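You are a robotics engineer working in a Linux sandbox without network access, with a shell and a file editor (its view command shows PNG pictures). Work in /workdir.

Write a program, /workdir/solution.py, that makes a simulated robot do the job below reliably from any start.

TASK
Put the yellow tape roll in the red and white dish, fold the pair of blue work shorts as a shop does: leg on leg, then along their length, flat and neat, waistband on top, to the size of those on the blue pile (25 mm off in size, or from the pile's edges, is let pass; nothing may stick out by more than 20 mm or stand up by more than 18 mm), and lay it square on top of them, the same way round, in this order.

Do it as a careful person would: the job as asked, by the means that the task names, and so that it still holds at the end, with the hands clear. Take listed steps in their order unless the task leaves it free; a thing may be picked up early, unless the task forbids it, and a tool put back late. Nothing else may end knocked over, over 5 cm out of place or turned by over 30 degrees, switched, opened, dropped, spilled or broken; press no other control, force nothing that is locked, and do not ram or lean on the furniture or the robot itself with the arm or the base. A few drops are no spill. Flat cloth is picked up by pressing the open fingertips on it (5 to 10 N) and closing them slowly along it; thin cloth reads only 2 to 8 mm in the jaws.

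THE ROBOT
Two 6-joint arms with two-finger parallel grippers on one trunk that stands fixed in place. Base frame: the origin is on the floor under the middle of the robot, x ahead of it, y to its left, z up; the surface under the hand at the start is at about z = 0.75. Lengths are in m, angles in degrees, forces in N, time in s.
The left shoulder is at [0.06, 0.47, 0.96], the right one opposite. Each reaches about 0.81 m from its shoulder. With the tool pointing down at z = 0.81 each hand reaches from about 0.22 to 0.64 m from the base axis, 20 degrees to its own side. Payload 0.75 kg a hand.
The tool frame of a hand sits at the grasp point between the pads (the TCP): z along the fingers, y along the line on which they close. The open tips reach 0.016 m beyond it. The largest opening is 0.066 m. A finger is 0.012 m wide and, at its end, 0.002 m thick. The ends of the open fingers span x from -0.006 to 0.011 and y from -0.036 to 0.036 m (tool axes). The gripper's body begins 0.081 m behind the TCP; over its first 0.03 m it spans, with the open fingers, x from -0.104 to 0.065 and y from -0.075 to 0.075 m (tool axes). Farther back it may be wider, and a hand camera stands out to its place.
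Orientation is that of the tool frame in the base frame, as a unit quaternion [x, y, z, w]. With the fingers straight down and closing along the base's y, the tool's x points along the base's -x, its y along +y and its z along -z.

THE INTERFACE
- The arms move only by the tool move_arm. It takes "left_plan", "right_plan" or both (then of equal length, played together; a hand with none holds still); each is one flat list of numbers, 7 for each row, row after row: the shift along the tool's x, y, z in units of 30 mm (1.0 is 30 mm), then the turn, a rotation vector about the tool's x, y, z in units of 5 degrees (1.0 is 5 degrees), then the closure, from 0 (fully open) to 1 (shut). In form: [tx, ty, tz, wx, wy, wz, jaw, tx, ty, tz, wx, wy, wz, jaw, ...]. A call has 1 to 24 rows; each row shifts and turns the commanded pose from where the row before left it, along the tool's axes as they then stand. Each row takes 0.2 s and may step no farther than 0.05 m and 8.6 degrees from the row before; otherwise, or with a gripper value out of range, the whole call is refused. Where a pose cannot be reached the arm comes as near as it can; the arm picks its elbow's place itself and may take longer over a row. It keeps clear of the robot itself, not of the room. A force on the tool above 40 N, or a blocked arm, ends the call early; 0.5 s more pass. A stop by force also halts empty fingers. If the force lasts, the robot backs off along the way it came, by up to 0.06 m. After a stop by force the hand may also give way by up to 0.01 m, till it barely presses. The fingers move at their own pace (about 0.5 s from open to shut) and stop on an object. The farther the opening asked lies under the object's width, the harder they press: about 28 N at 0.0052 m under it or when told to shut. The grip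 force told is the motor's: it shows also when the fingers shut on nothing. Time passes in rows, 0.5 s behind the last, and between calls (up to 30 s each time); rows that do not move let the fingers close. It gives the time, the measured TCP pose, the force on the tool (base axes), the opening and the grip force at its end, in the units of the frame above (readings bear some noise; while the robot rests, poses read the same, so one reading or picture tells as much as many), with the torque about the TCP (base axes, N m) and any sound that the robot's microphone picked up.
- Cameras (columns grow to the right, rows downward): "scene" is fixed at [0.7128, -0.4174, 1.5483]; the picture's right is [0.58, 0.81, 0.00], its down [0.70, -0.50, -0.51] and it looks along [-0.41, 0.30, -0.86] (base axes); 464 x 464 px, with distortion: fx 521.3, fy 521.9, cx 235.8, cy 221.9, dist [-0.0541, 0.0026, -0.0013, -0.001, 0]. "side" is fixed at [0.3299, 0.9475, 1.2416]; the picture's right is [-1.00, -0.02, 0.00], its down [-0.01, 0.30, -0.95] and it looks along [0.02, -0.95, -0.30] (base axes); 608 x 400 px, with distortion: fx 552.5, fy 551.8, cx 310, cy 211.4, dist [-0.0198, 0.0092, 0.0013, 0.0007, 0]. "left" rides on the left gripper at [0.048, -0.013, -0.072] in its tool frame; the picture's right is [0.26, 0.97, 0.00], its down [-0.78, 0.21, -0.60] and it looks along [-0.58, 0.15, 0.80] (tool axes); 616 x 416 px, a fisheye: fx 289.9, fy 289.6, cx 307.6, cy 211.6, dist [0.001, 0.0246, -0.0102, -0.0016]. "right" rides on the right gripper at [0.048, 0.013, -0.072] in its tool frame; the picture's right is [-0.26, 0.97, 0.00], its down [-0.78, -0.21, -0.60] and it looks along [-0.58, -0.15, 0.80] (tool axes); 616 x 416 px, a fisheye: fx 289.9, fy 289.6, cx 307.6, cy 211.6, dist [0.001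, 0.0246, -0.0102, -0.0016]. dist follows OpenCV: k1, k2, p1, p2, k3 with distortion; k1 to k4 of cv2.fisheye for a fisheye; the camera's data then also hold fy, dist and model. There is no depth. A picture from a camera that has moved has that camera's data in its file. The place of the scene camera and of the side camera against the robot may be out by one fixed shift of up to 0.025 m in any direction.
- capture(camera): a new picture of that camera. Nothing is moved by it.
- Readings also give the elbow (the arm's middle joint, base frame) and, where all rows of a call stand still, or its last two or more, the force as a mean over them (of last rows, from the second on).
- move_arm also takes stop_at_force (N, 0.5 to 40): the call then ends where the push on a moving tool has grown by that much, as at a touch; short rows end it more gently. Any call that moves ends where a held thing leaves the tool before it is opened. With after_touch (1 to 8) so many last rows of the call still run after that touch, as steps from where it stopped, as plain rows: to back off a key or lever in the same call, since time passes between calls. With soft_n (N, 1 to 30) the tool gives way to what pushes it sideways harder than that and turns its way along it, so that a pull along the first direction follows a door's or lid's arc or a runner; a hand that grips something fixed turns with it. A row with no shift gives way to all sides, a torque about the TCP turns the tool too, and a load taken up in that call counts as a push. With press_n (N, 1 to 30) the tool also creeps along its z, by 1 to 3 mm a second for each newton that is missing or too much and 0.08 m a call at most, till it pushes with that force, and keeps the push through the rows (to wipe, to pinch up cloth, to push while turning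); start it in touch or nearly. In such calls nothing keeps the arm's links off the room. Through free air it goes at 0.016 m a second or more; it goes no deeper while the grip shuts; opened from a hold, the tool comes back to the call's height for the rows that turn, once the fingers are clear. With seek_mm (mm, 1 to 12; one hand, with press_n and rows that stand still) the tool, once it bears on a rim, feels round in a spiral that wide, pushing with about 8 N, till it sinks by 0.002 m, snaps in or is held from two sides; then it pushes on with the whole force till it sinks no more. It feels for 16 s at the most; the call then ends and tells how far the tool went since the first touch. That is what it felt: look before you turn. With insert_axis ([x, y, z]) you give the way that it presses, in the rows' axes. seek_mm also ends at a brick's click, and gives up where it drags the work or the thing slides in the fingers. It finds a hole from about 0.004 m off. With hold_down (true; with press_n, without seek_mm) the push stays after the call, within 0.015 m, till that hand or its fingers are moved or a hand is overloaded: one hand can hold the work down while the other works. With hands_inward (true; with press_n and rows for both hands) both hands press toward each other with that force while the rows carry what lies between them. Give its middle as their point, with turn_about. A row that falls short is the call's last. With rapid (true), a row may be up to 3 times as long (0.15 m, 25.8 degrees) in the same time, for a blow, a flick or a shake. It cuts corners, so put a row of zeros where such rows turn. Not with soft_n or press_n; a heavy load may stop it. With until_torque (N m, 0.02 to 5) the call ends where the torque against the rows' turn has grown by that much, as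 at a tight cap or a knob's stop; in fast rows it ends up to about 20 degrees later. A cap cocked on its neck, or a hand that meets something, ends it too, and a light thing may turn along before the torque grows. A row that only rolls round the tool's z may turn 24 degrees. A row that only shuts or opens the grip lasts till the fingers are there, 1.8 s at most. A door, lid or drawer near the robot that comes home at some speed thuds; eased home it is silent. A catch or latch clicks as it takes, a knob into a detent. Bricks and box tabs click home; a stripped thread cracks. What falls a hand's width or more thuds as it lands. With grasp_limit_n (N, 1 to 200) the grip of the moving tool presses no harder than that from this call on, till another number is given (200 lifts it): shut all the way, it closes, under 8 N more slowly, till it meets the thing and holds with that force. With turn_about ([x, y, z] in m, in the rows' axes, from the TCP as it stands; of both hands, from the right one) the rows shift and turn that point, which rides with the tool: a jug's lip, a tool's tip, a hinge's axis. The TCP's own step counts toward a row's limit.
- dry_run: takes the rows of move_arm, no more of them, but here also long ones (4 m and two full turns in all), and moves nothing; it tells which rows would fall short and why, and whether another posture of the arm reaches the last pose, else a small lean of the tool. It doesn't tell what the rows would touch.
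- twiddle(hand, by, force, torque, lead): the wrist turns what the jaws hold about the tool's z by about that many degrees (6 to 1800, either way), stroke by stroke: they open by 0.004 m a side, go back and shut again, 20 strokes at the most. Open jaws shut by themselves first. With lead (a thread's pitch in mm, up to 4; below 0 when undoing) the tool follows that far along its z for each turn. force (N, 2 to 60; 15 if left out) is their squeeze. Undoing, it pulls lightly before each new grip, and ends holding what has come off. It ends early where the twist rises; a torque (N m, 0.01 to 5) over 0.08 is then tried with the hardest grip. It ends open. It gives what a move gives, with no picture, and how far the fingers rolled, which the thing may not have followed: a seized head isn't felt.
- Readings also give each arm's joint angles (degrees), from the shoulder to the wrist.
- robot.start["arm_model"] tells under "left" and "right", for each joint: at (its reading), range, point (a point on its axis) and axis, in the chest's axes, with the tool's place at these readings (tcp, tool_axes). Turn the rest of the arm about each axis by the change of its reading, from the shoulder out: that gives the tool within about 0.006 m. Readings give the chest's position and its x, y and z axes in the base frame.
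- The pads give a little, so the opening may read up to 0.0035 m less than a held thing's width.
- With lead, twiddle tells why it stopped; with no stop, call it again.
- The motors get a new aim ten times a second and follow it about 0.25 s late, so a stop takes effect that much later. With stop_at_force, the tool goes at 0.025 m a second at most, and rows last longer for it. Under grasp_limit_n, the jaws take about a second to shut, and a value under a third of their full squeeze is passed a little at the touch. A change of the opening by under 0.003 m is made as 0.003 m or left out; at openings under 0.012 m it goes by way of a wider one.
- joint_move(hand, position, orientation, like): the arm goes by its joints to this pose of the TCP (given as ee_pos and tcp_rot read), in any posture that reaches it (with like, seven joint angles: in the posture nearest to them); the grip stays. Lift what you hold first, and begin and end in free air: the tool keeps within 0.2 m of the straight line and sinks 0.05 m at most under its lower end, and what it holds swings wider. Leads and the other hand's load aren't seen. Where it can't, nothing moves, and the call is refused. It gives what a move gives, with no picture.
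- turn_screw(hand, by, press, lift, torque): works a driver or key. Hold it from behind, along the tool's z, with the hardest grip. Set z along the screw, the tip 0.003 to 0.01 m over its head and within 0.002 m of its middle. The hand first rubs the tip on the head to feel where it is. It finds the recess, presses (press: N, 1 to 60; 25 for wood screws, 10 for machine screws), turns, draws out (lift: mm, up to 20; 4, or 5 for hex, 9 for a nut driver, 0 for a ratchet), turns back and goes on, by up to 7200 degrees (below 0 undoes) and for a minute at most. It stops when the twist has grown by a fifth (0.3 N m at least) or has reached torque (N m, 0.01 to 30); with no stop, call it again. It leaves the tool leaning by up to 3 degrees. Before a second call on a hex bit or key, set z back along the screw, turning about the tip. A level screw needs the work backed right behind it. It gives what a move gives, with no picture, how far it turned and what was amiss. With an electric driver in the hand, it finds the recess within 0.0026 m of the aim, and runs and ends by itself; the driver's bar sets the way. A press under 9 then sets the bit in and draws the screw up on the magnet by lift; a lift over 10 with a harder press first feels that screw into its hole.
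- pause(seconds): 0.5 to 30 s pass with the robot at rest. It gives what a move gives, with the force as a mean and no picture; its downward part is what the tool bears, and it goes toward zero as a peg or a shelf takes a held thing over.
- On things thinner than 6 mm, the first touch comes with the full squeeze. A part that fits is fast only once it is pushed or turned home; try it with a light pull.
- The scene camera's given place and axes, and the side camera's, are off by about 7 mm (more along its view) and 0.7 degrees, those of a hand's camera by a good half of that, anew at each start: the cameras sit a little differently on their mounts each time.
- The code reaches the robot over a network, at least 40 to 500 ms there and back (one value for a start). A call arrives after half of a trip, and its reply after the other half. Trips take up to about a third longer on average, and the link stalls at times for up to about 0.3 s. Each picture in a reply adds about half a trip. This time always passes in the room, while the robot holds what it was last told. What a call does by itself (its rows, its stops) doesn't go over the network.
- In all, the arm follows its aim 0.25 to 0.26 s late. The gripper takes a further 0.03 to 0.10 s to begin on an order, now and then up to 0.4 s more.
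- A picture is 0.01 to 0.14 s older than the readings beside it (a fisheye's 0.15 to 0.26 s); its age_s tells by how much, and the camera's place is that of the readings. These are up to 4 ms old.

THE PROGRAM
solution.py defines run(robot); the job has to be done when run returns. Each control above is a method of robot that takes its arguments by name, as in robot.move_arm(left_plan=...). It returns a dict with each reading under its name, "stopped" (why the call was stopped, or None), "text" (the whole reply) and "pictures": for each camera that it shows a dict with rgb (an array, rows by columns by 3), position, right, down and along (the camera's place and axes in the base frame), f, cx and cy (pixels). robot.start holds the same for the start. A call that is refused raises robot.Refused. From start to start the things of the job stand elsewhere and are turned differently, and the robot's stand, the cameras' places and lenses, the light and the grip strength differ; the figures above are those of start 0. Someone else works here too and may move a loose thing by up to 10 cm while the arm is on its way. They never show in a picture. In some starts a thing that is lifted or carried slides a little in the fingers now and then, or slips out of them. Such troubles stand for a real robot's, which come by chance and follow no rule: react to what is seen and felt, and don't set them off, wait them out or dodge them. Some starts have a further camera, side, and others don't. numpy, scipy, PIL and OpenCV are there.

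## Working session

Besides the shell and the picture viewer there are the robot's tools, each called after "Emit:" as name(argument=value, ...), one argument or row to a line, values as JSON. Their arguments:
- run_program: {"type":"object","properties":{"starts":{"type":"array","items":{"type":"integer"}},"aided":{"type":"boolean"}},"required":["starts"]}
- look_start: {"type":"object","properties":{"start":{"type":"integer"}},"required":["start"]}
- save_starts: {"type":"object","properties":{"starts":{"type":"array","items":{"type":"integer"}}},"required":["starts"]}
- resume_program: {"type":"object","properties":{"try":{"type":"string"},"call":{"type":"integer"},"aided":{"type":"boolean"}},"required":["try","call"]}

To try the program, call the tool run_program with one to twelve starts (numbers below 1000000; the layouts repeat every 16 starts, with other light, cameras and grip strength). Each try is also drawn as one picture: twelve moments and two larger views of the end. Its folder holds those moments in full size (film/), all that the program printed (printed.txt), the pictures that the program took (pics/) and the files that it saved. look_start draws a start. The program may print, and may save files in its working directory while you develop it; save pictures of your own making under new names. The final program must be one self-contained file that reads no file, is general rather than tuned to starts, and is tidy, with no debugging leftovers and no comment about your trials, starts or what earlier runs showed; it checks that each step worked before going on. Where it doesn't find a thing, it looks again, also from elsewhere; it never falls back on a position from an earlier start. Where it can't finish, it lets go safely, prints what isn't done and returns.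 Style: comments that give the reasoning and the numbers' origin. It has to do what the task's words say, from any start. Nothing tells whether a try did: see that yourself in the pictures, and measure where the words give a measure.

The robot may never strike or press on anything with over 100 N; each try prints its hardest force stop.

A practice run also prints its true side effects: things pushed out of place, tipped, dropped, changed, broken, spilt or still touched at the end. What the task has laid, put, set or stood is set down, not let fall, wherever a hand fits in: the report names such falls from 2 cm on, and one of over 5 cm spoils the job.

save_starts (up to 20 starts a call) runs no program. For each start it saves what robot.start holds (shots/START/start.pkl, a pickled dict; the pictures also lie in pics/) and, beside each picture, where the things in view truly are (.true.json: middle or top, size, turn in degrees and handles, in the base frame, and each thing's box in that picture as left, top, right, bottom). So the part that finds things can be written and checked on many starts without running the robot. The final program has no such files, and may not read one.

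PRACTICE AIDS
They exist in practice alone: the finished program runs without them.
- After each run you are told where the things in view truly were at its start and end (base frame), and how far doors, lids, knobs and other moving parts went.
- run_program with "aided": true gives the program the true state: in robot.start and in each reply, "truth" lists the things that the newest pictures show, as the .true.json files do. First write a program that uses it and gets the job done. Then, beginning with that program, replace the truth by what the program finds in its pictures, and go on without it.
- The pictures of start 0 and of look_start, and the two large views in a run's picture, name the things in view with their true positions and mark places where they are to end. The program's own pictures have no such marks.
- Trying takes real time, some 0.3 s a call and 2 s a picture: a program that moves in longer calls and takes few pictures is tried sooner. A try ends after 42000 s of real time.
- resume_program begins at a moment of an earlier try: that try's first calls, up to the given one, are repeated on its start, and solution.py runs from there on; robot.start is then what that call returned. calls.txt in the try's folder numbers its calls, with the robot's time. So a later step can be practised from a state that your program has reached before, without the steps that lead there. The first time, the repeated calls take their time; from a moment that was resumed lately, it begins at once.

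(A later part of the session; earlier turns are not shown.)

View /workdir/tmp/m.png

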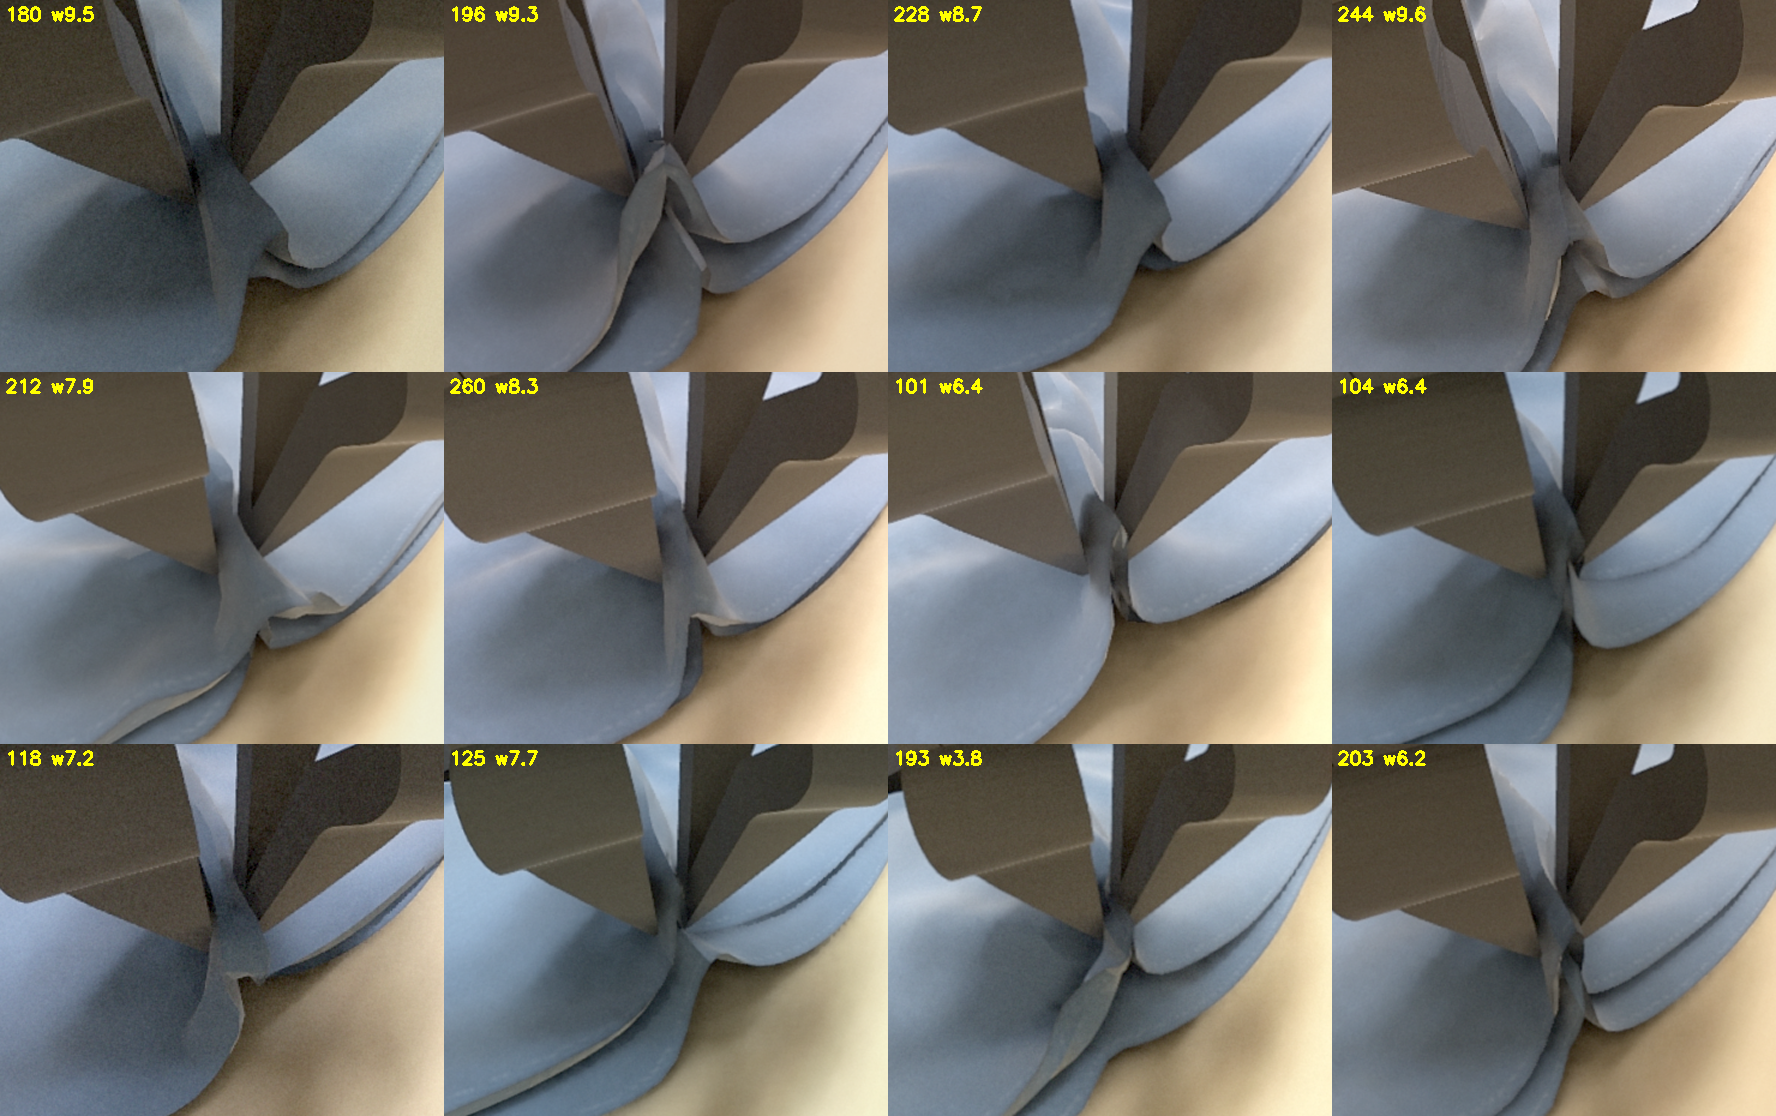

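```bash
cd /workdir; ls; wc -l src/*.py solution.py; cmp solution.py tmp/solution_052.py && echo same; ls tries | tail -30
```

```text
dev
pics
runs
shots
solution.py
src
start0
tmp
   175 src/a_base.py
   277 src/b_vision.py
   233 src/c_arms.py
   138 src/d_tape.py
   289 src/e_fold.py
   114 src/f_pile.py
    33 src/g_run.py
  1267 solution.py
  2526 total
samels: cannot access 'tries': No such file or directory
```

```bash
cd /workdir; cat src/e_fold.py
```

```text
# ---------------------------------------------------------------- leg on leg
# The left leg goes onto the right one, which gives the pile's way round. Cloth stays flat where it
# is pulled and rucks where it is pushed, so the shorts are first drawn round by their left side
# till both hands can reach the right side, where that has to be laid.

CLOTH = TABLE + 0.002
HEM_OPENING = 0.046
HEM_FINGER = np.array([0.016, -0.008])   # the outer finger's place in the hem's corner
HEM_CLOSING = -65                        # and the heading from it to the inner finger
SCOOP_LEAN, SCOOP_TOWARD = 52, -57
SCOOP_DEPTH, SCOOP_RETREAT = 0.024, 0.014
NECK_GOAL = np.array([0.41, 0.32])
SWEEP_RISE = 0.008
FACING = {'left': -90, 'right': 90}      # jaws along the seam, turned so that no wrist meets its stop


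def holds_cloth(arms, hands, least=0.0008):
    return all(arms.holds(hand, least) for hand in hands)


def check_grips(arms, hands):
    if not holds_cloth(arms, hands):
        raise Failed('the shorts slipped out of the fingers')


def find_corner(arms, hand, shape, guess, viewpoint):
    """Measure a corner from close by with the hand that is to take it."""
    for height in (0.0, 0.05, 0.1):
        position, axes = viewpoint(guess)
        arms.move({hand: [reaching(hand, position + height * UP, axes)]}, openings={hand: OPEN})
        views = [arms.look(hand)]
        corner, seen = fit_shape(views, shape, search_shape(views, shape, guess, 0.04, 20), first=0.015)
        if seen > 0.6 * shape.lengths.sum():
            return corner
    raise Failed('a corner of the shorts is not to be seen')


def draw_hem_in(arms, shorts):
    """Slide the left hem toward the middle, into the right hand's reach; say where its corner may be."""
    way = [tips_at(shorts.at(u, v, CLOTH), tool(shorts.angle + yaw))
           for u, v, yaw in ((0.049, 0.242, -90), (0.06, 0.13, -80), (0.095, 0.024, -68))]
    arms.approach({'left': way[0]}, 0.053)
    arms.touch({'left': way[0]}, 4)
    arms.move({'left': way[1:]}, speed=0.12, press_n=4)
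    arms.move({'left': [raised(way[-1], 0.1)]})
    return Frame(shorts.to_base((0.006, 0.078)), shorts.angle + 33)


def scoop_pose(corner, inside):
    """The hand leaning sideways, its lower fingertip on the table `inside` of the waist's side."""
    toward = corner.angle + SCOOP_TOWARD
    return tips_at(corner.at(-0.026, -inside, TABLE), tool(toward + 90, SCOOP_LEAN, toward), OPEN / 2 + 0.001)


def take_waist(arms, corner):
    """Slide one finger under the waist's corner; a pinch would leave a lasting crease in the band.

    Gives the place of the grip in the shorts' frame.
    """
    for attempt in range(3):
        corner = find_corner(arms, 'left', WAIST_CORNER, corner, lambda at: raised(scoop_pose(at, -0.03), 0.09))
        depth = SCOOP_DEPTH + 0.006 * attempt
        start, end = scoop_pose(corner, -0.018), scoop_pose(corner, depth)
        push = dict(insert_axis=(-UP @ start[1]).tolist())
        arms.move({'left': [raised(start, 0.016)]})
        arms.touch({'left': start}, 3 + attempt, **push)
        # Friction on the table holds the soft arm back by some 12 mm.
        arms.move({'left': [scoop_pose(corner, depth + 0.012)]}, speed=0.05, press_n=3 + attempt, **push)
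        inside = depth + (corner.to_own(end[0][:2]) - corner.to_own(arms.place('left')[:2]))[1]
        # Closing, the lower finger goes forward too and would ruck the band, so the hand gives way.
        back = xyz(-SCOOP_RETREAT * (attempt == 0) * unit(corner.angle + SCOOP_TOWARD))
        arms.move({'left': [(arms.place('left') + back, end[1])]}, openings={'left': 0.0}, touching=True)
        arms.clamp(['left'])
        arms.lift(['left'], 0.03)
        if holds_cloth(arms, ['left']):
            return np.array([LENGTH - 0.02, WAIST - inside + 0.004])
        arms.move({'left': [raised(start, 0.03)]}, openings={'left': OPEN})
    raise Failed('the waist would not be picked up')


def hem_pose(corner):
    point = corner.at(*HEM_FINGER + HEM_OPENING / 2 * unit(HEM_CLOSING), CLOTH)
    yaw = corner.angle + HEM_CLOSING + 90
    # It leans only about the line on which the jaws close, so that both fingers bear alike.
    return tips_at(point, reaching('right', point + TIP * UP, tool(yaw), yaw)[1])


def take_hem(arms, corner):
    """Pinch the hem's corner; give the place of the grip in the shorts' frame."""
    for attempt in range(3):
        corner = find_corner(arms, 'right', HEM_CORNER, corner, lambda at: raised(hem_pose(at), 0.1))
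        poses = {'right': hem_pose(corner)}
        arms.approach(poses, HEM_OPENING)
        arms.touch(poses, 7 + attempt)
        arms.pinch(poses, 7 + attempt, 2)
        arms.lift(['right'], 0.03)
        if holds_cloth(arms, ['right']):
            # The leg hangs from where the inner finger came down.
            return (0, HEM) + HEM_FINGER + HEM_OPENING * unit(HEM_CLOSING)
        arms.grip({'right': HEM_OPENING})
    raise Failed('the hem would not be picked up')


def flap_point(shorts, grip, angle, tautness=1.0, base=0.77):
    """Where a grip on the left half is when that stands at an angle from the table."""
    across, height = tautness * grip[1] * unit(angle)
    return shorts.at(grip[0], across, base + height)


def draw_round(arms, shorts, grips):
    """Lift the left half and draw the waist to the left; the right half swings after it. Give its frame."""
    neck = shorts.to_base((LENGTH, 0))
    hem_yaw = heading_of(-arms.pose('right')[1][:, 0])
    arms.move({'right': [reaching('right', xyz(arms.place('right'), 0.86), tool(hem_yaw))]}, speed=0.16)
    ways = {hand: [] for hand in HANDS}
    for share in (0.1, 0.25, 0.5, 0.75, 1.0):
        step = share * (NECK_GOAL - neck)
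        # The right half trails from the neck along a line 29 degrees off the middle seam.
        angle = trailing(shorts.angle + 29, step, 0.42) - 29
        moved = Frame(neck + step - LENGTH * unit(angle), angle)
        toward = angle + SCOOP_TOWARD - 18 * share
        ways['left'].append((flap_point(moved, grips['left'], 32), tool(toward + 90, SCOOP_LEAN + (22 - SCOOP_LEAN) * share, toward)))
        ways['right'].append(reaching('right', flap_point(moved, grips['right'], 60 + 25 * share, 0.95),
                                      tool(hem_yaw + 15 * share)))
    arms.move(ways, speed=0.16)
    check_grips(arms, HANDS)
    # The slack in the lifted half leaves the other one 10 mm and 2 degrees short of that. The right
    # arm may hide most of its outline, but any piece of it that shows improves on this reckoning.
    reckoned = Frame(moved.to_base((-0.008, 0.006)), moved.angle - 2)
    return fit_shape([arms.look('scene')], LOWER_HALF, reckoned, slack=(0.015, 2.5))[0]


def lay_flap(arms, shorts, grips):
    """Take the left half over the middle seam, a little slack, and lay it on the right one."""
    ways = {hand: [] for hand in HANDS}
    for angle, tautness, base in ((95, 0.9, 0.77), (130, 0.88, 0.77), (160, 0.93, 0.77), (180, 1.01, 0.79)):
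        left, right = (flap_point(shorts, grips[hand], angle, tautness, base) for hand in HANDS)
        # The waist's edge has to end up pointing outward, so that hand leans back as far as it can.
        leans = [tool(shorts.angle, lean, shorts.angle + 90) for lean in range(min(25, angle - 90), -1, -1)]
        upright = reaching('left', left, tool(shorts.angle))[1]
        ways['left'].append((left, next((axes for axes in leans if in_reach('left', left, axes)), upright)))
        ways['right'].append(reaching('right', right, tool(shorts.angle - (90 + HEM_CLOSING) * (angle / 90 - 1))))
    arms.move(ways, speed=0.16)
    check_grips(arms, HANDS)
    arms.settle({hand: ways[hand][-1] for hand in HANDS}, 0.007)
    arms.grip({'left': 0.026, 'right': HEM_OPENING})
    clear = left + xyz(0.045 * unit(shorts.angle - 90), 0.004)
    arms.move({'left': [reaching('left', clear + height * UP, tool(shorts.angle)) for height in (0, 0.07)],
               'right': [raised(ways['right'][-1], height) for height in (0.03, 0.07)]}, speed=0.15)


def stroke_outward(arms, shorts, stations):
    """Brush outward just over the cloth; that unrolls an edge which stayed turned up, and drags nothing."""
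    def pose(hand, inside, height):
        u = stations[hand]
        return reaching(hand, shorts.at(u, inside - np.interp(u, *SIDE.T), height), tool(shorts.angle + FACING[hand]))

    starts = {hand: pose(hand, 0.15, CLOTH + TIP + 0.003) for hand in stations}
    arms.approach(starts, 0.04)
    arms.touch(starts, 2)
    heights = {hand: arms.place(hand)[2] + SWEEP_RISE for hand in stations}
    for inside in (0.15, 0.115, 0.075, 0.035, -0.005):
        arms.move({hand: [pose(hand, inside, heights[hand])] for hand in stations}, speed=0.12)
    arms.move({hand: [pose(hand, 0.015, heights[hand] + 0.06)] for hand in stations})


def find_strip(arms, guess):
    for height in (1.05, 1.12):
        arms.move({hand: [reaching(hand, guess.at(u, v, height), tool(guess.angle + FACING[hand]))]
                   for hand, u, v in (('left', 0.36, -0.03), ('right', 0.04, -0.26))}, openings=dict.fromkeys(HANDS, OPEN))
        views = [arms.look(camera) for camera in HANDS + ('scene',)]
        strip, seen = fit_shape(views, STRIP, search_shape(views, STRIP, guess, 0.06, 10))
        if seen > 0.7:
            return strip
    raise Failed('the legs do not lie on each other')


def fold_leg_on_leg(arms, shorts):
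    hem_corner = draw_hem_in(arms, shorts)
    # The slide draws the waist's corner some 20 mm toward the hem.
    grips = {'left': take_waist(arms, Frame(shorts.to_base((LENGTH - 0.02, WAIST)), shorts.angle + 5)),
             'right': take_hem(arms, hem_corner)}
    shorts = draw_round(arms, shorts, grips)
    lay_flap(arms, shorts, grips)
    stroke_outward(arms, shorts, {'left': 0.31, 'right': 0.05})
    arms.move({'left': [PILE_VIEW]}, openings={'left': OPEN})   # out of the other hand's way
    stroke_outward(arms, shorts, {'right': 0.17})
    return shorts


# ---------------------------------------------------------------- along their length
# Both hands pinch the line of the fold and lift it till both ends hang. Laid down backward, the
# legs go under and the waistband lies on top.

# The grips' u and v. A fold at u = 0.202 leaves the waist half as long as the pile. Its bend takes up
# 3 mm more, and the end that is let go first rolls on by another 9 mm.
FOLD_GRIPS = {'left': (0.205, -0.04), 'right': (0.214, -0.25)}
FOUR_SHEETS = 0.0055              # doubled in the jaws they read 6 mm or more, two of them under 5
LAID = Frame((0.46, 0.31), -48)   # as near to the pile as the right hand can lay it
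CARRY_SLACK = 0.004               # the arms err by this much, and a taut fold draws the inner leg out of the jaws
LAY_DOWN = ((0.27, 1.04), (0.22, 0.99), (0.15, 0.94), (0.025, 0.815), (0.0, 0.795))   # u and z of the grips


def fold_axes(hand, angle):
    """The jaws across the fold. The hands face each other and lean apart, which leaves 40 mm between them."""
    return tool(angle + FACING[hand], 12)


def fold_poses(frame, u, height, span):
    """Both hands on the fold, which is `span` long between them."""
    left = FOLD_GRIPS['left'][1]
    right = left - span + (CARRY_SLACK if height > 0.9 else 0)
    return {hand: reaching(hand, frame.at(u, v, height), fold_axes(hand, frame.angle)) for hand, v in zip(HANDS, (left, right))}


def press_on_fold(arms, poses, force):
    """Bear on the strip with open fingers, and level the first of these hands if it needs that.

    A finger that bears alone on the legs' side gathers the cloth badly, most of all by the crotch,
    where their edges lie loose. That shows as some 0.3 N m about the tool's x, and a turn of
    2 degrees lowers the other finger by 2 mm.
    """
    hand, (position, axes) = next(iter(poses.items()))
    sense = -np.sign(FACING[hand])
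    arms.approach(poses, OPEN)
    free = arms.torque(hand)[0]
    arms.touch(poses, force)
    for turn in (2, 3.5):
        if sense * (arms.torque(hand)[0] - free) < 0.15:
            return
        arms.touch({hand: (position, axes @ rotation(np.radians([sense * turn, 0, 0])))}, force)


def pinch_fold(arms, strip):
    points = {hand: strip.at(*grip, CLOTH + 0.003) for hand, grip in FOLD_GRIPS.items()}
    # A pressing hand creeps away from its shoulder by about 6 mm.
    poses = {hand: tips_at(point + xyz(0.006 * unit(heading_of(SHOULDER[hand] - point))), fold_axes(hand, strip.angle))
             for hand, point in points.items()}
    for force in (8, 10, 12):
        press_on_fold(arms, poses, force)
        arms.pinch(poses, force, 3)
        arms.lift(poses, 0.03)
        poses = {hand: pose for hand, pose in poses.items() if not holds_cloth(arms, [hand], FOUR_SHEETS)}
        if not poses:
            return
        if force < 12:   # spread the top sheet again, or the next pinch would gather it twice over
            arms.touch(poses, force)
            arms.grip(dict.fromkeys(poses, OPEN), 3, press_n=force)
    check_grips(arms, HANDS)


def leg_slipped(views, top):
    """Beside the waistband the hems show 0.2 m from the fold; a leg that swung loose leaves them far short of that."""
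    borders = [Border(view, BAND_CORNER) for view in views]
    u, v = top.to_own(np.concatenate([border.points() for border in borders])).T
    facing = np.concatenate([border.normals for border in borders]) @ unit(top.angle) > 0.6
    hems = u[facing & (-0.305 < v) & (v < -0.235)]
    return len(hems) > 4 and hems.max() < 0.135


def check_fold(arms):
    """The waistband has to lie flat on top of both legs; give the frame of that top half."""
    for spot in ((0.42, -0.10, 1.05), (0.34, -0.16, 1.1)):
        arms.move({'right': [reaching('right', spot, tool(90))]}, openings={'right': OPEN})
        views = [arms.look('right'), arms.look('scene')]
        top, seen = fit_shape(views, BAND_CORNER, search_shape(views, BAND_CORNER, LAID, 0.06, 15))
        if seen > 0.13 and not leg_slipped(views, top):
            return top
    raise Failed('the second fold did not come to lie flat and even')


def fold_along_length(arms, strip):
    """Ends with the left hand still holding the corner where the two folds meet; gives the top half's frame."""
    pinch_fold(arms, strip)
    span = np.linalg.norm((arms.place('left') - arms.place('right'))[:2])

    def carry(way, speed):
        stages = [fold_poses(*stage, span) for stage in way]
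        arms.move({hand: [stage[hand] for stage in stages] for hand in HANDS}, speed=speed)

    carry([(strip, 0.245, 0.92)], 0.18)
    lifted, hung = strip.to_base((0.29, 0)), LAID.to_base((LAY_DOWN[0][0], 0))
    carry([(Frame(lifted + share * (hung - lifted), strip.angle + share * (LAID.angle - strip.angle)), 0, LAY_DOWN[0][1])
           for share in np.linspace(0, 1, 5)], 0.18)
    carry([(LAID, u, height) for u, height in LAY_DOWN[1:]], 0.16)
    check_grips(arms, HANDS)
    arms.grip({'right': 0.033})
    arms.move({'right': [fold_poses(LAID, u, height, span)['right'] for u, height in ((-0.01, 0.835), (0.03, 0.93))]})
    return check_fold(arms)
```

```bash
cd /workdir; cat src/a_base.py src/c_arms.py
```

```text
"""Put the tape roll in the dish, fold the shorts and lay them on the pile.

Lengths are in m and angles in degrees; headings count from the base's x toward its y.
"""
import re

import cv2
import numpy as np
from scipy.optimize import least_squares
from scipy.spatial.transform import Rotation

HANDS = ('left', 'right')
SHOULDER = {'left': np.array([0.06, 0.47, 0.96]), 'right': np.array([0.06, -0.47, 0.96])}
TABLE = 0.75
OPEN = 0.066         # largest opening
TIP = 0.016          # the fingertips reach this far beyond the TCP
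WRIST = 0.2          # from the wrist's axis to the TCP
REACH = 0.582        # shoulder to wrist; the links add up to 0.606, the rest keeps the elbow bent
UP = np.array([0.0, 0.0, 1.0])


class Failed(Exception):
    """A step did not work, even when it was tried again."""


# ---------------------------------------------------------------- geometry

def unit(heading):
    return np.array([np.cos(np.radians(heading)), np.sin(np.radians(heading))])


def heading_of(vector):
    return np.degrees(np.arctan2(vector[1], vector[0]))


def wrap(angle):
    return (angle + 180) % 360 - 180


def turned(points, angle):
    c, s = unit(angle)
    return np.asarray(points, float) @ np.array([[c, s], [-s, c]])


def xyz(xy, z=0.0):
    return np.array([xy[0], xy[1], z])


def rotation(vector):
    return Rotation.from_rotvec(vector).as_matrix()


def leaning(lean, toward):
    """The rotation that swings downward fingers by `lean` toward a heading."""
    return rotation(xyz(unit(toward - 90)) * np.radians(lean))


def tool(yaw, lean=0.0, toward=None):
    """Fingers down, the camera looking toward `yaw` and the jaws closing across that heading."""
    down = rotation(UP * np.radians(yaw)) @ np.diag([-1.0, 1.0, -1.0])
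    return leaning(lean, yaw if toward is None else toward) @ down


def in_reach(hand, position, axes, reach=REACH):
    return np.linalg.norm(position - WRIST * axes[:, 2] - SHOULDER[hand]) <= reach


def reaching(hand, position, axes, toward=None, reach=REACH):
    """The pose with the fingers leaning, away from the shoulder if not told, just as far as the reach needs."""
    position = np.array(position, float)
    toward = heading_of(position - SHOULDER[hand]) if toward is None else toward
    for lean in range(65):
        leant = leaning(lean, toward) @ axes
        if in_reach(hand, position, leant, reach):
            break
    return position, leant


def tips_at(point, axes, side=0.0):
    """The pose that puts the fingertips on a point; their middle lies 3 mm along the tool's x."""
    return point - axes @ [0.003, side, TIP], axes


def raised(pose, height):
    return pose[0] + height * UP, pose[1]


def trailing(axis, step, length):
    """The heading of a cloth's axis after its front was drawn by a step: it swings into line like a trailer."""
    way = heading_of(step)
    lag = np.tan(np.radians(wrap(way - axis)) / 2) * np.exp(-np.linalg.norm(step) / length)
    return way - 2 * np.degrees(np.arctan(lag))


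class Frame:
    """A place and a heading on the table."""

    def __init__(self, origin, angle):
        self.origin = np.array(origin[:2], float)
        self.angle = float(angle)

    def to_base(self, points):
        return self.origin + turned(points, self.angle)

    def to_own(self, points):
        return turned(np.asarray(points, float) - self.origin, -self.angle)

    def at(self, u, v, z):
        return xyz(self.to_base([u, v]), z)


class Shape:
    """An outline, counter-clockwise in its own frame, and the heights of its bottom and top."""

    def __init__(self, corners, bottom, top):
        self.corners = np.array(corners, float)
        self.heights = (bottom, top)
        sides = np.diff(self.corners, axis=0)
        self.lengths = np.linalg.norm(sides, axis=1)
        self.along = sides / self.lengths[:, None]
        self.normals = turned(self.along, -90)

    def nearest(self, points, normals):
        """For each edge point: the nearest side that faces its way, and the distance to it."""
        offsets = points[:, None] - self.corners[:-1]
        run = np.clip((offsets * self.along).sum(2), 0, self.lengths)
        distance = np.linalg.norm(offsets - run[..., None] * self.along, axis=2)
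        distance[normals @ self.normals.T < 0.6] = 1.0
        return distance.argmin(1), distance.min(1)

    def coverage(self, points, within=0.012):
        """The length of outline that has edge points near it."""
        marks = np.concatenate([start + np.arange(0.005, length, 0.01)[:, None] * along
                                for start, length, along in zip(self.corners, self.lengths, self.along)])
        if not len(points):
            return 0.0
        return 0.01 * np.sum(np.linalg.norm(marks[:, None] - points, axis=2).min(1) < within)


# ---------------------------------------------------------------- the things' shapes
# The outlines were traced in the hand cameras' pictures. In the shorts' frame u runs from the
# middle of the hem to the waistband and v to the left of that.

LENGTH = 0.48
HEM = 0.317          # half width at the hem
WAIST = 0.194        # half width at the waistband
SIDE = np.array([(0, HEM), (0.168, 0.299), (0.188, 0.283), (0.215, 0.283), (0.28, 0.268),
                 (0.34, 0.247), (0.40, 0.217), (0.44, 0.195), (LENGTH, WAIST)])
INSEAM = np.array([(0.188, 0), (0.181, 0.010), (0.165, 0.018), (0, 0.036)])
RIGHT_HALF = np.vstack([INSEAM, SIDE, [(LENGTH, 0)]]) * [1, -1]
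SHORTS = Shape(np.vstack([RIGHT_HALF, RIGHT_HALF[-2::-1] * [1, -1]]), 0.752, 0.754)
LOWER_HALF = Shape(np.vstack([[(0, -0.1)], SIDE * [1, -1], [(LENGTH, -0.08)]]), 0.752, 0.754)
STRIP = Shape(np.vstack([RIGHT_HALF, RIGHT_HALF[:1]]), 0.752, 0.758)
# The two corners that are picked up, each with its origin in the corner.
HEM_CORNER = Shape([(0.07, -0.0075), (0, 0), (0, -0.05)], 0.752, 0.754)
WAIST_CORNER = Shape([(0, -0.08), (0, 0), (-0.04, 0.001), (-0.08, 0.023), (-0.14, 0.053)], 0.752, 0.758)
# Folded, the origin is where the two folds meet; u runs to the waistband, the notch is at -v.
FOLDED = np.array([(0, 0), (0, -0.285), (0.034, -0.299), (0.202, -0.317), (0.202, -0.215),
                   (0.238, -0.195), (0.278, -0.194), (0.278, 0), (0, 0)])
PILE_TOP = 0.782
PILE = Shape([(0.006, -0.004), (-0.006, -0.274), (0.005, -0.286), (0.04, -0.297), (0.175, -0.306),
              (0.197, -0.286), (0.197, -0.212), (0.22, -0.201), (0.267, -0.196), (0.272, -0.003),
              (0.006, -0.004)], 0.754, 0.778)
PILE_CORNER = Shape([(0.16, -0.006), (0.006, -0.006), (0.003, -0.12)], 0.754, 0.78)
HEAP = Shape(FOLDED, 0.756, 0.8)   # the pile with the new pair on it
# Where the waistband meets the middle fold; that stays on the table while the other end is held.
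BAND_CORNER = Shape([(0.278, -0.17), (0.278, 0), (0.14, 0)], 0.753, 0.762)

TAPE_RADII = (0.017, 0.031)
TAPE_HEIGHT = 0.019
DISH_RADIUS = 0.06
DISH_RIM = 0.785
DISH_FLOOR = 0.758


# ---------------------------------------------------------------- the arms

STICKING = np.radians(0.9)   # friction keeps the shoulder this far behind its aim
STICKING_TORQUE = 2.4        # N m, which is what that much lag presses with
CLOTH_GRIP = 24              # N, a little under the gripper's usual 28


def turn_between(start, end):
    """The rotation vector, in the first tool's axes, that leads to the second."""
    return Rotation.from_matrix(start.T @ end).as_rotvec()


def upper_arm_angle(hand, position, axes):
    wrist = position - WRIST * axes[:, 2] - SHOULDER[hand]
    distance = np.linalg.norm(wrist)
    return np.degrees(np.arcsin(wrist[2] / distance) + np.arccos(min(distance / 0.606, 1)))


def shoulder_lag(hand, position):
    """How far the TCP would rise if the shoulder rose by its lag."""
    offset = position - SHOULDER[hand]
    return STICKING * np.cross(xyz(unit(heading_of(offset) - 90)), offset)


class Arms:
    """Takes the hands to poses (position, axes) and takes pictures.

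    A hand truly stands turned by several degrees from its reading, enough to lift one open finger
    8 mm off the table. Fits to the shorts measure that twist; all poses given here allow for it.
    """

    def __init__(self, robot):
        self.robot = robot
        self.reading = robot.start
        self.aim = {hand: self.told(hand) for hand in HANDS}
        self.lead = dict.fromkeys(HANDS, 0.0)   # how many shoulder lags the command lies above the aim
        self.opening = dict.fromkeys(HANDS, OPEN)
        self.strength = 0.0                     # the hardest grip so far, which is that on the tape roll
        self.twists = {hand: [(SHOULDER[hand], np.zeros(3), np.radians([4.0, 4.0, 4.0]))] for hand in HANDS}
        self.mounts = {hand: [] for hand in HANDS}
        self.scene_error = (np.zeros(6), np.r_[np.radians([0.8] * 3), [0.015] * 3])
        for hand in HANDS:
            if hand in robot.start['pictures']:
                self.hand_view(hand, robot.start['pictures'][hand])

    def told(self, hand):
        return (np.array(self.reading[hand + '_ee_pos']),
                Rotation.from_quat(self.reading[hand + '_tcp_rot']).as_matrix())

    def twist(self, hand, position):
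        """The twist expected at a place and its doubt; it drifts by some 4 degrees a metre."""
        weights = np.array([1 / (doubt ** 2 + np.radians(4 * np.linalg.norm(position - place)) ** 2)
                            for place, _, doubt in self.twists[hand]])
        twist = (weights * [twist for _, twist, _ in self.twists[hand]]).sum(0) / weights.sum(0)
        return twist, np.hypot(weights.max(0) ** -0.5, np.radians(0.5))

    def pose(self, hand):
        position, axes = self.told(hand)
        return position, rotation(self.twist(hand, position)[0]) @ axes

    def place(self, hand):
        return self.told(hand)[0]

    def width(self, hand):
        return self.reading[hand + '_gripper_width']

    def torque(self, hand):
        """In the tool's axes."""
        return self.reading[hand + '_torque'] @ self.told(hand)[1]

    def holds(self, hand, least=0.0008):
        """Free fingers read under 0.3 N, and fingers shut on nothing no width."""
        return self.width(hand) > least and self.reading[hand + '_grip_force'] > 0.8

    def hand_view(self, hand, picture):
        pose, mounts = self.told(hand), self.mounts[hand]
        twist, doubt = self.twist(hand, pose[0])
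        view = View(hand, picture, np.r_[twist, 0, 0, 0], np.r_[doubt, [0.003] * 3], pose, self.width(hand))
        if self.width(hand) > 0.06 and len(mounts) < 3:
            mount = mount_error(view, pose, self.width(hand))
            mounts.extend([] if mount is None else [mount])
        if mounts:
            view.told += pose[1] @ np.median(mounts, 0)
        return view

    def look(self, camera):
        picture = self.robot.capture(camera=camera)['pictures'][camera]
        return self.hand_view(camera, picture) if camera in HANDS else View(camera, picture, *self.scene_error)

    def learn(self, view):
        """Keep what a fit has shown about a camera."""
        if view.camera in HANDS:
            self.twists[view.camera].append((view.pivot, view.error[:3], view.doubt[:3]))
        else:
            self.scene_error = (view.error, np.hypot(view.doubt, np.r_[np.radians([0.1] * 3), [0.001] * 3]))

    def correct_aim(self, hand, share, turn_share=0.0):
        """Count the next rows from a share of the way to where the hand is, to make up for what it lacks."""
        (position, axes), (told, told_axes) = self.aim[hand], self.told(hand)
        self.aim[hand] = (position + share * (told - position),
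                          axes @ rotation(turn_share * turn_between(axes, told_axes)))

    def send(self, rows, **options):
        """Play the rows. If a stop or a row out of reach ends that early, give that row's index."""
        for first in range(0, len(next(iter(rows.values()))), 24):
            plans = {hand + '_plan': np.ravel(own[first:first + 24]).tolist() for hand, own in rows.items()}
            self.reading = self.robot.move_arm(**plans, **options)
            self.strength = max(self.strength, *(self.reading[hand + '_grip_force'] for hand in HANDS))
            ending = self.reading['stopped'] or next((text for name, text in self.reading.items() if 'out of reach' in name), '')
            for hand in rows:
                if ending:
                    self.aim[hand] = self.told(hand)
                if self.reading['stopped']:   # the robot counts on from where it stopped
                    self.lead[hand] = 0.0
                elif 'press_n' in options:    # its command has crept on under the surface
                    self.correct_aim(hand, UP)
                    lever = np.linalg.norm((self.place(hand) - SHOULDER[hand])[:2])
                    self.lead[hand] = -1 - options['press_n'] * lever / STICKING_TORQUE
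            if ending:
                row = re.search(r'row (\d+)', ending)
                return first + (int(row.group(1)) - 1 if row else 0)
        return None

    def step_to(self, hand, position, axes, pressing):
        """Move the aim to a pose; give the shift, the turn and the axes that the command starts from."""
        axes = rotation(-self.twist(hand, position)[0]) @ axes
        start, start_axes = self.aim[hand]
        shift = position - start
        if pressing:
            shift[2] = 0
        else:
            rise = upper_arm_angle(hand, position, axes) - upper_arm_angle(hand, start, start_axes)
            lead = np.clip(np.clip(self.lead[hand], -1, 1) + rise / 0.4, -1, 1)
            shift += lead * shoulder_lag(hand, position) - self.lead[hand] * shoulder_lag(hand, start)
            self.lead[hand] = lead
        self.aim[hand] = (position, axes)
        return shift, turn_between(start_axes, axes), start_axes

    def by_way_of(self, stage):
        """The stage, after one halfway to it if a wrist would swing out of reach in between."""
        halfway = {hand: ((self.aim[hand][0] + position) / 2, axes @ rotation(turn_between(axes, self.aim[hand][1]) / 2))
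                   for hand, (position, axes) in stage.items()}
        if all(in_reach(hand, *pose, REACH + 0.008) for hand, pose in halfway.items()):
            return [stage]
        return [{hand: reaching(hand, *pose) for hand, pose in halfway.items()}, stage]

    def rows_to(self, stage, speed, pressing):
        steps = {hand: self.step_to(hand, *pose, pressing) for hand, pose in stage.items()}
        # A row takes 0.2 s and may turn by 8.6 degrees; its units are 30 mm and 5 degrees.
        count = int(np.ceil(max(max(np.linalg.norm(shift) / (0.2 * speed), np.degrees(np.linalg.norm(turn)) / 8.4, 1)
                                for shift, turn, _ in steps.values())))
        return [{hand: [*shift / count @ axes @ rotation(turn * row / count) / 0.03,
                        *np.degrees(turn) / count / 5, 1 - self.opening[hand] / OPEN]
                 for hand, (shift, turn, axes) in steps.items()} for row in range(count)]

    def move(self, ways, speed=0.24, openings=None, touching=False, **options):
        """Take hands through their lists of poses, in step. It ends early at a force, or if a grip is lost."""
        self.opening.update(openings or {})
        pressing = 'press_n' in options
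        stages = [{hand: way[min(index, len(way) - 1)] for hand, way in ways.items()}
                  for index in range(max(map(len, ways.values())))]
        for attempt in range(1, 5):
            rows = [(index, row) for index, stage in enumerate(stages) for part in self.by_way_of(stage)
                    for row in self.rows_to(part, speed, pressing)]
            last = self.send({hand: [row[hand] for _, row in rows] for hand in ways}, **options)
            if last is None:
                break
            stopped = self.reading['stopped']
            if stopped and not ('held thing' in stopped and all(self.holds(hand) for hand in ways if not self.opening[hand])):
                return
            if last == len(rows) - 1:
                return
            stages = stages[rows[last + 1][0]:]
            if not stopped and len(stages) > 1:   # a pose on the way may lean farther
                stages[0] = {hand: reaching(hand, *pose, reach=REACH - 0.01 * attempt) for hand, pose in stages[0].items()}
        if not (touching or pressing):
            for hand in ways:
                self.correct_aim(hand, 0.6, 0.15)

    def settle(self, poses, within=0.004):
        """Make up for what the hands still lack of these poses."""
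        for _ in range(2):
            off = [hand for hand in poses if np.linalg.norm(self.place(hand) - poses[hand][0]) > within]
            if not off:
                return
            for hand in off:
                self.correct_aim(hand, 1.0)
            self.move({hand: [poses[hand]] for hand in off})

    def grip(self, openings, rows=1, **options):
        """Change the openings in so many even steps, with the hands at rest."""
        plans = {hand: [[0] * 6 + [1 - step / OPEN] for step in np.linspace(self.opening[hand], opening, rows + 1)[1:]]
                 for hand, opening in openings.items()}
        self.opening.update(openings)
        return self.send(plans, **options)

    def shut(self, hands, rows=1, **options):
        """Shut the fingers; a call can end before they are there."""
        for _ in range(3):
            if self.grip(dict.fromkeys(hands, 0.0), rows, **options) is None and max(map(self.width, hands)) < 0.02:
                return
            rows = 1

    def clamp(self, hands):
        """Cloth gives way after the first touch and the grip goes slack, unless that is asked for by force.

        A force only counts if it is less than the fingers' full strength.
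        """
        self.shut(hands, grasp_limit_n=min(CLOTH_GRIP, 0.8 * self.strength))

    def touch(self, poses, force, **options):
        """Come straight down on these poses and creep on till the fingertips bear with that force."""
        self.settle({hand: raised(pose, 0.016) for hand, pose in poses.items()}, 0.005)
        self.move({hand: [pose] for hand, pose in poses.items()}, speed=0.12, touching=True)
        for _ in range(5):
            before = {hand: self.place(hand)[2] for hand in poses}
            self.grip({hand: self.opening[hand] for hand in poses}, 4, press_n=force, **options)
            # A joint that sticks in mid-air stands still too, so the height has to be right as well.
            if all(before[hand] - 0.004 < self.place(hand)[2] < poses[hand][0][2] + 0.009 for hand in poses):
                return

    def approach(self, poses, opening):
        self.move({hand: [raised(pose, 0.06), raised(pose, 0.016)] for hand, pose in poses.items()},
                  openings=dict.fromkeys(poses, opening))

    def pinch(self, hands, force, rows):
        """Gather the cloth that the open fingertips bear on into a ridge."""
        self.shut(hands, rows, press_n=force)
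        self.clamp(hands)

    def lift(self, hands, height):
        self.move({hand: [reaching(hand, *raised(self.pose(hand), height))] for hand in hands}, speed=0.16)
```

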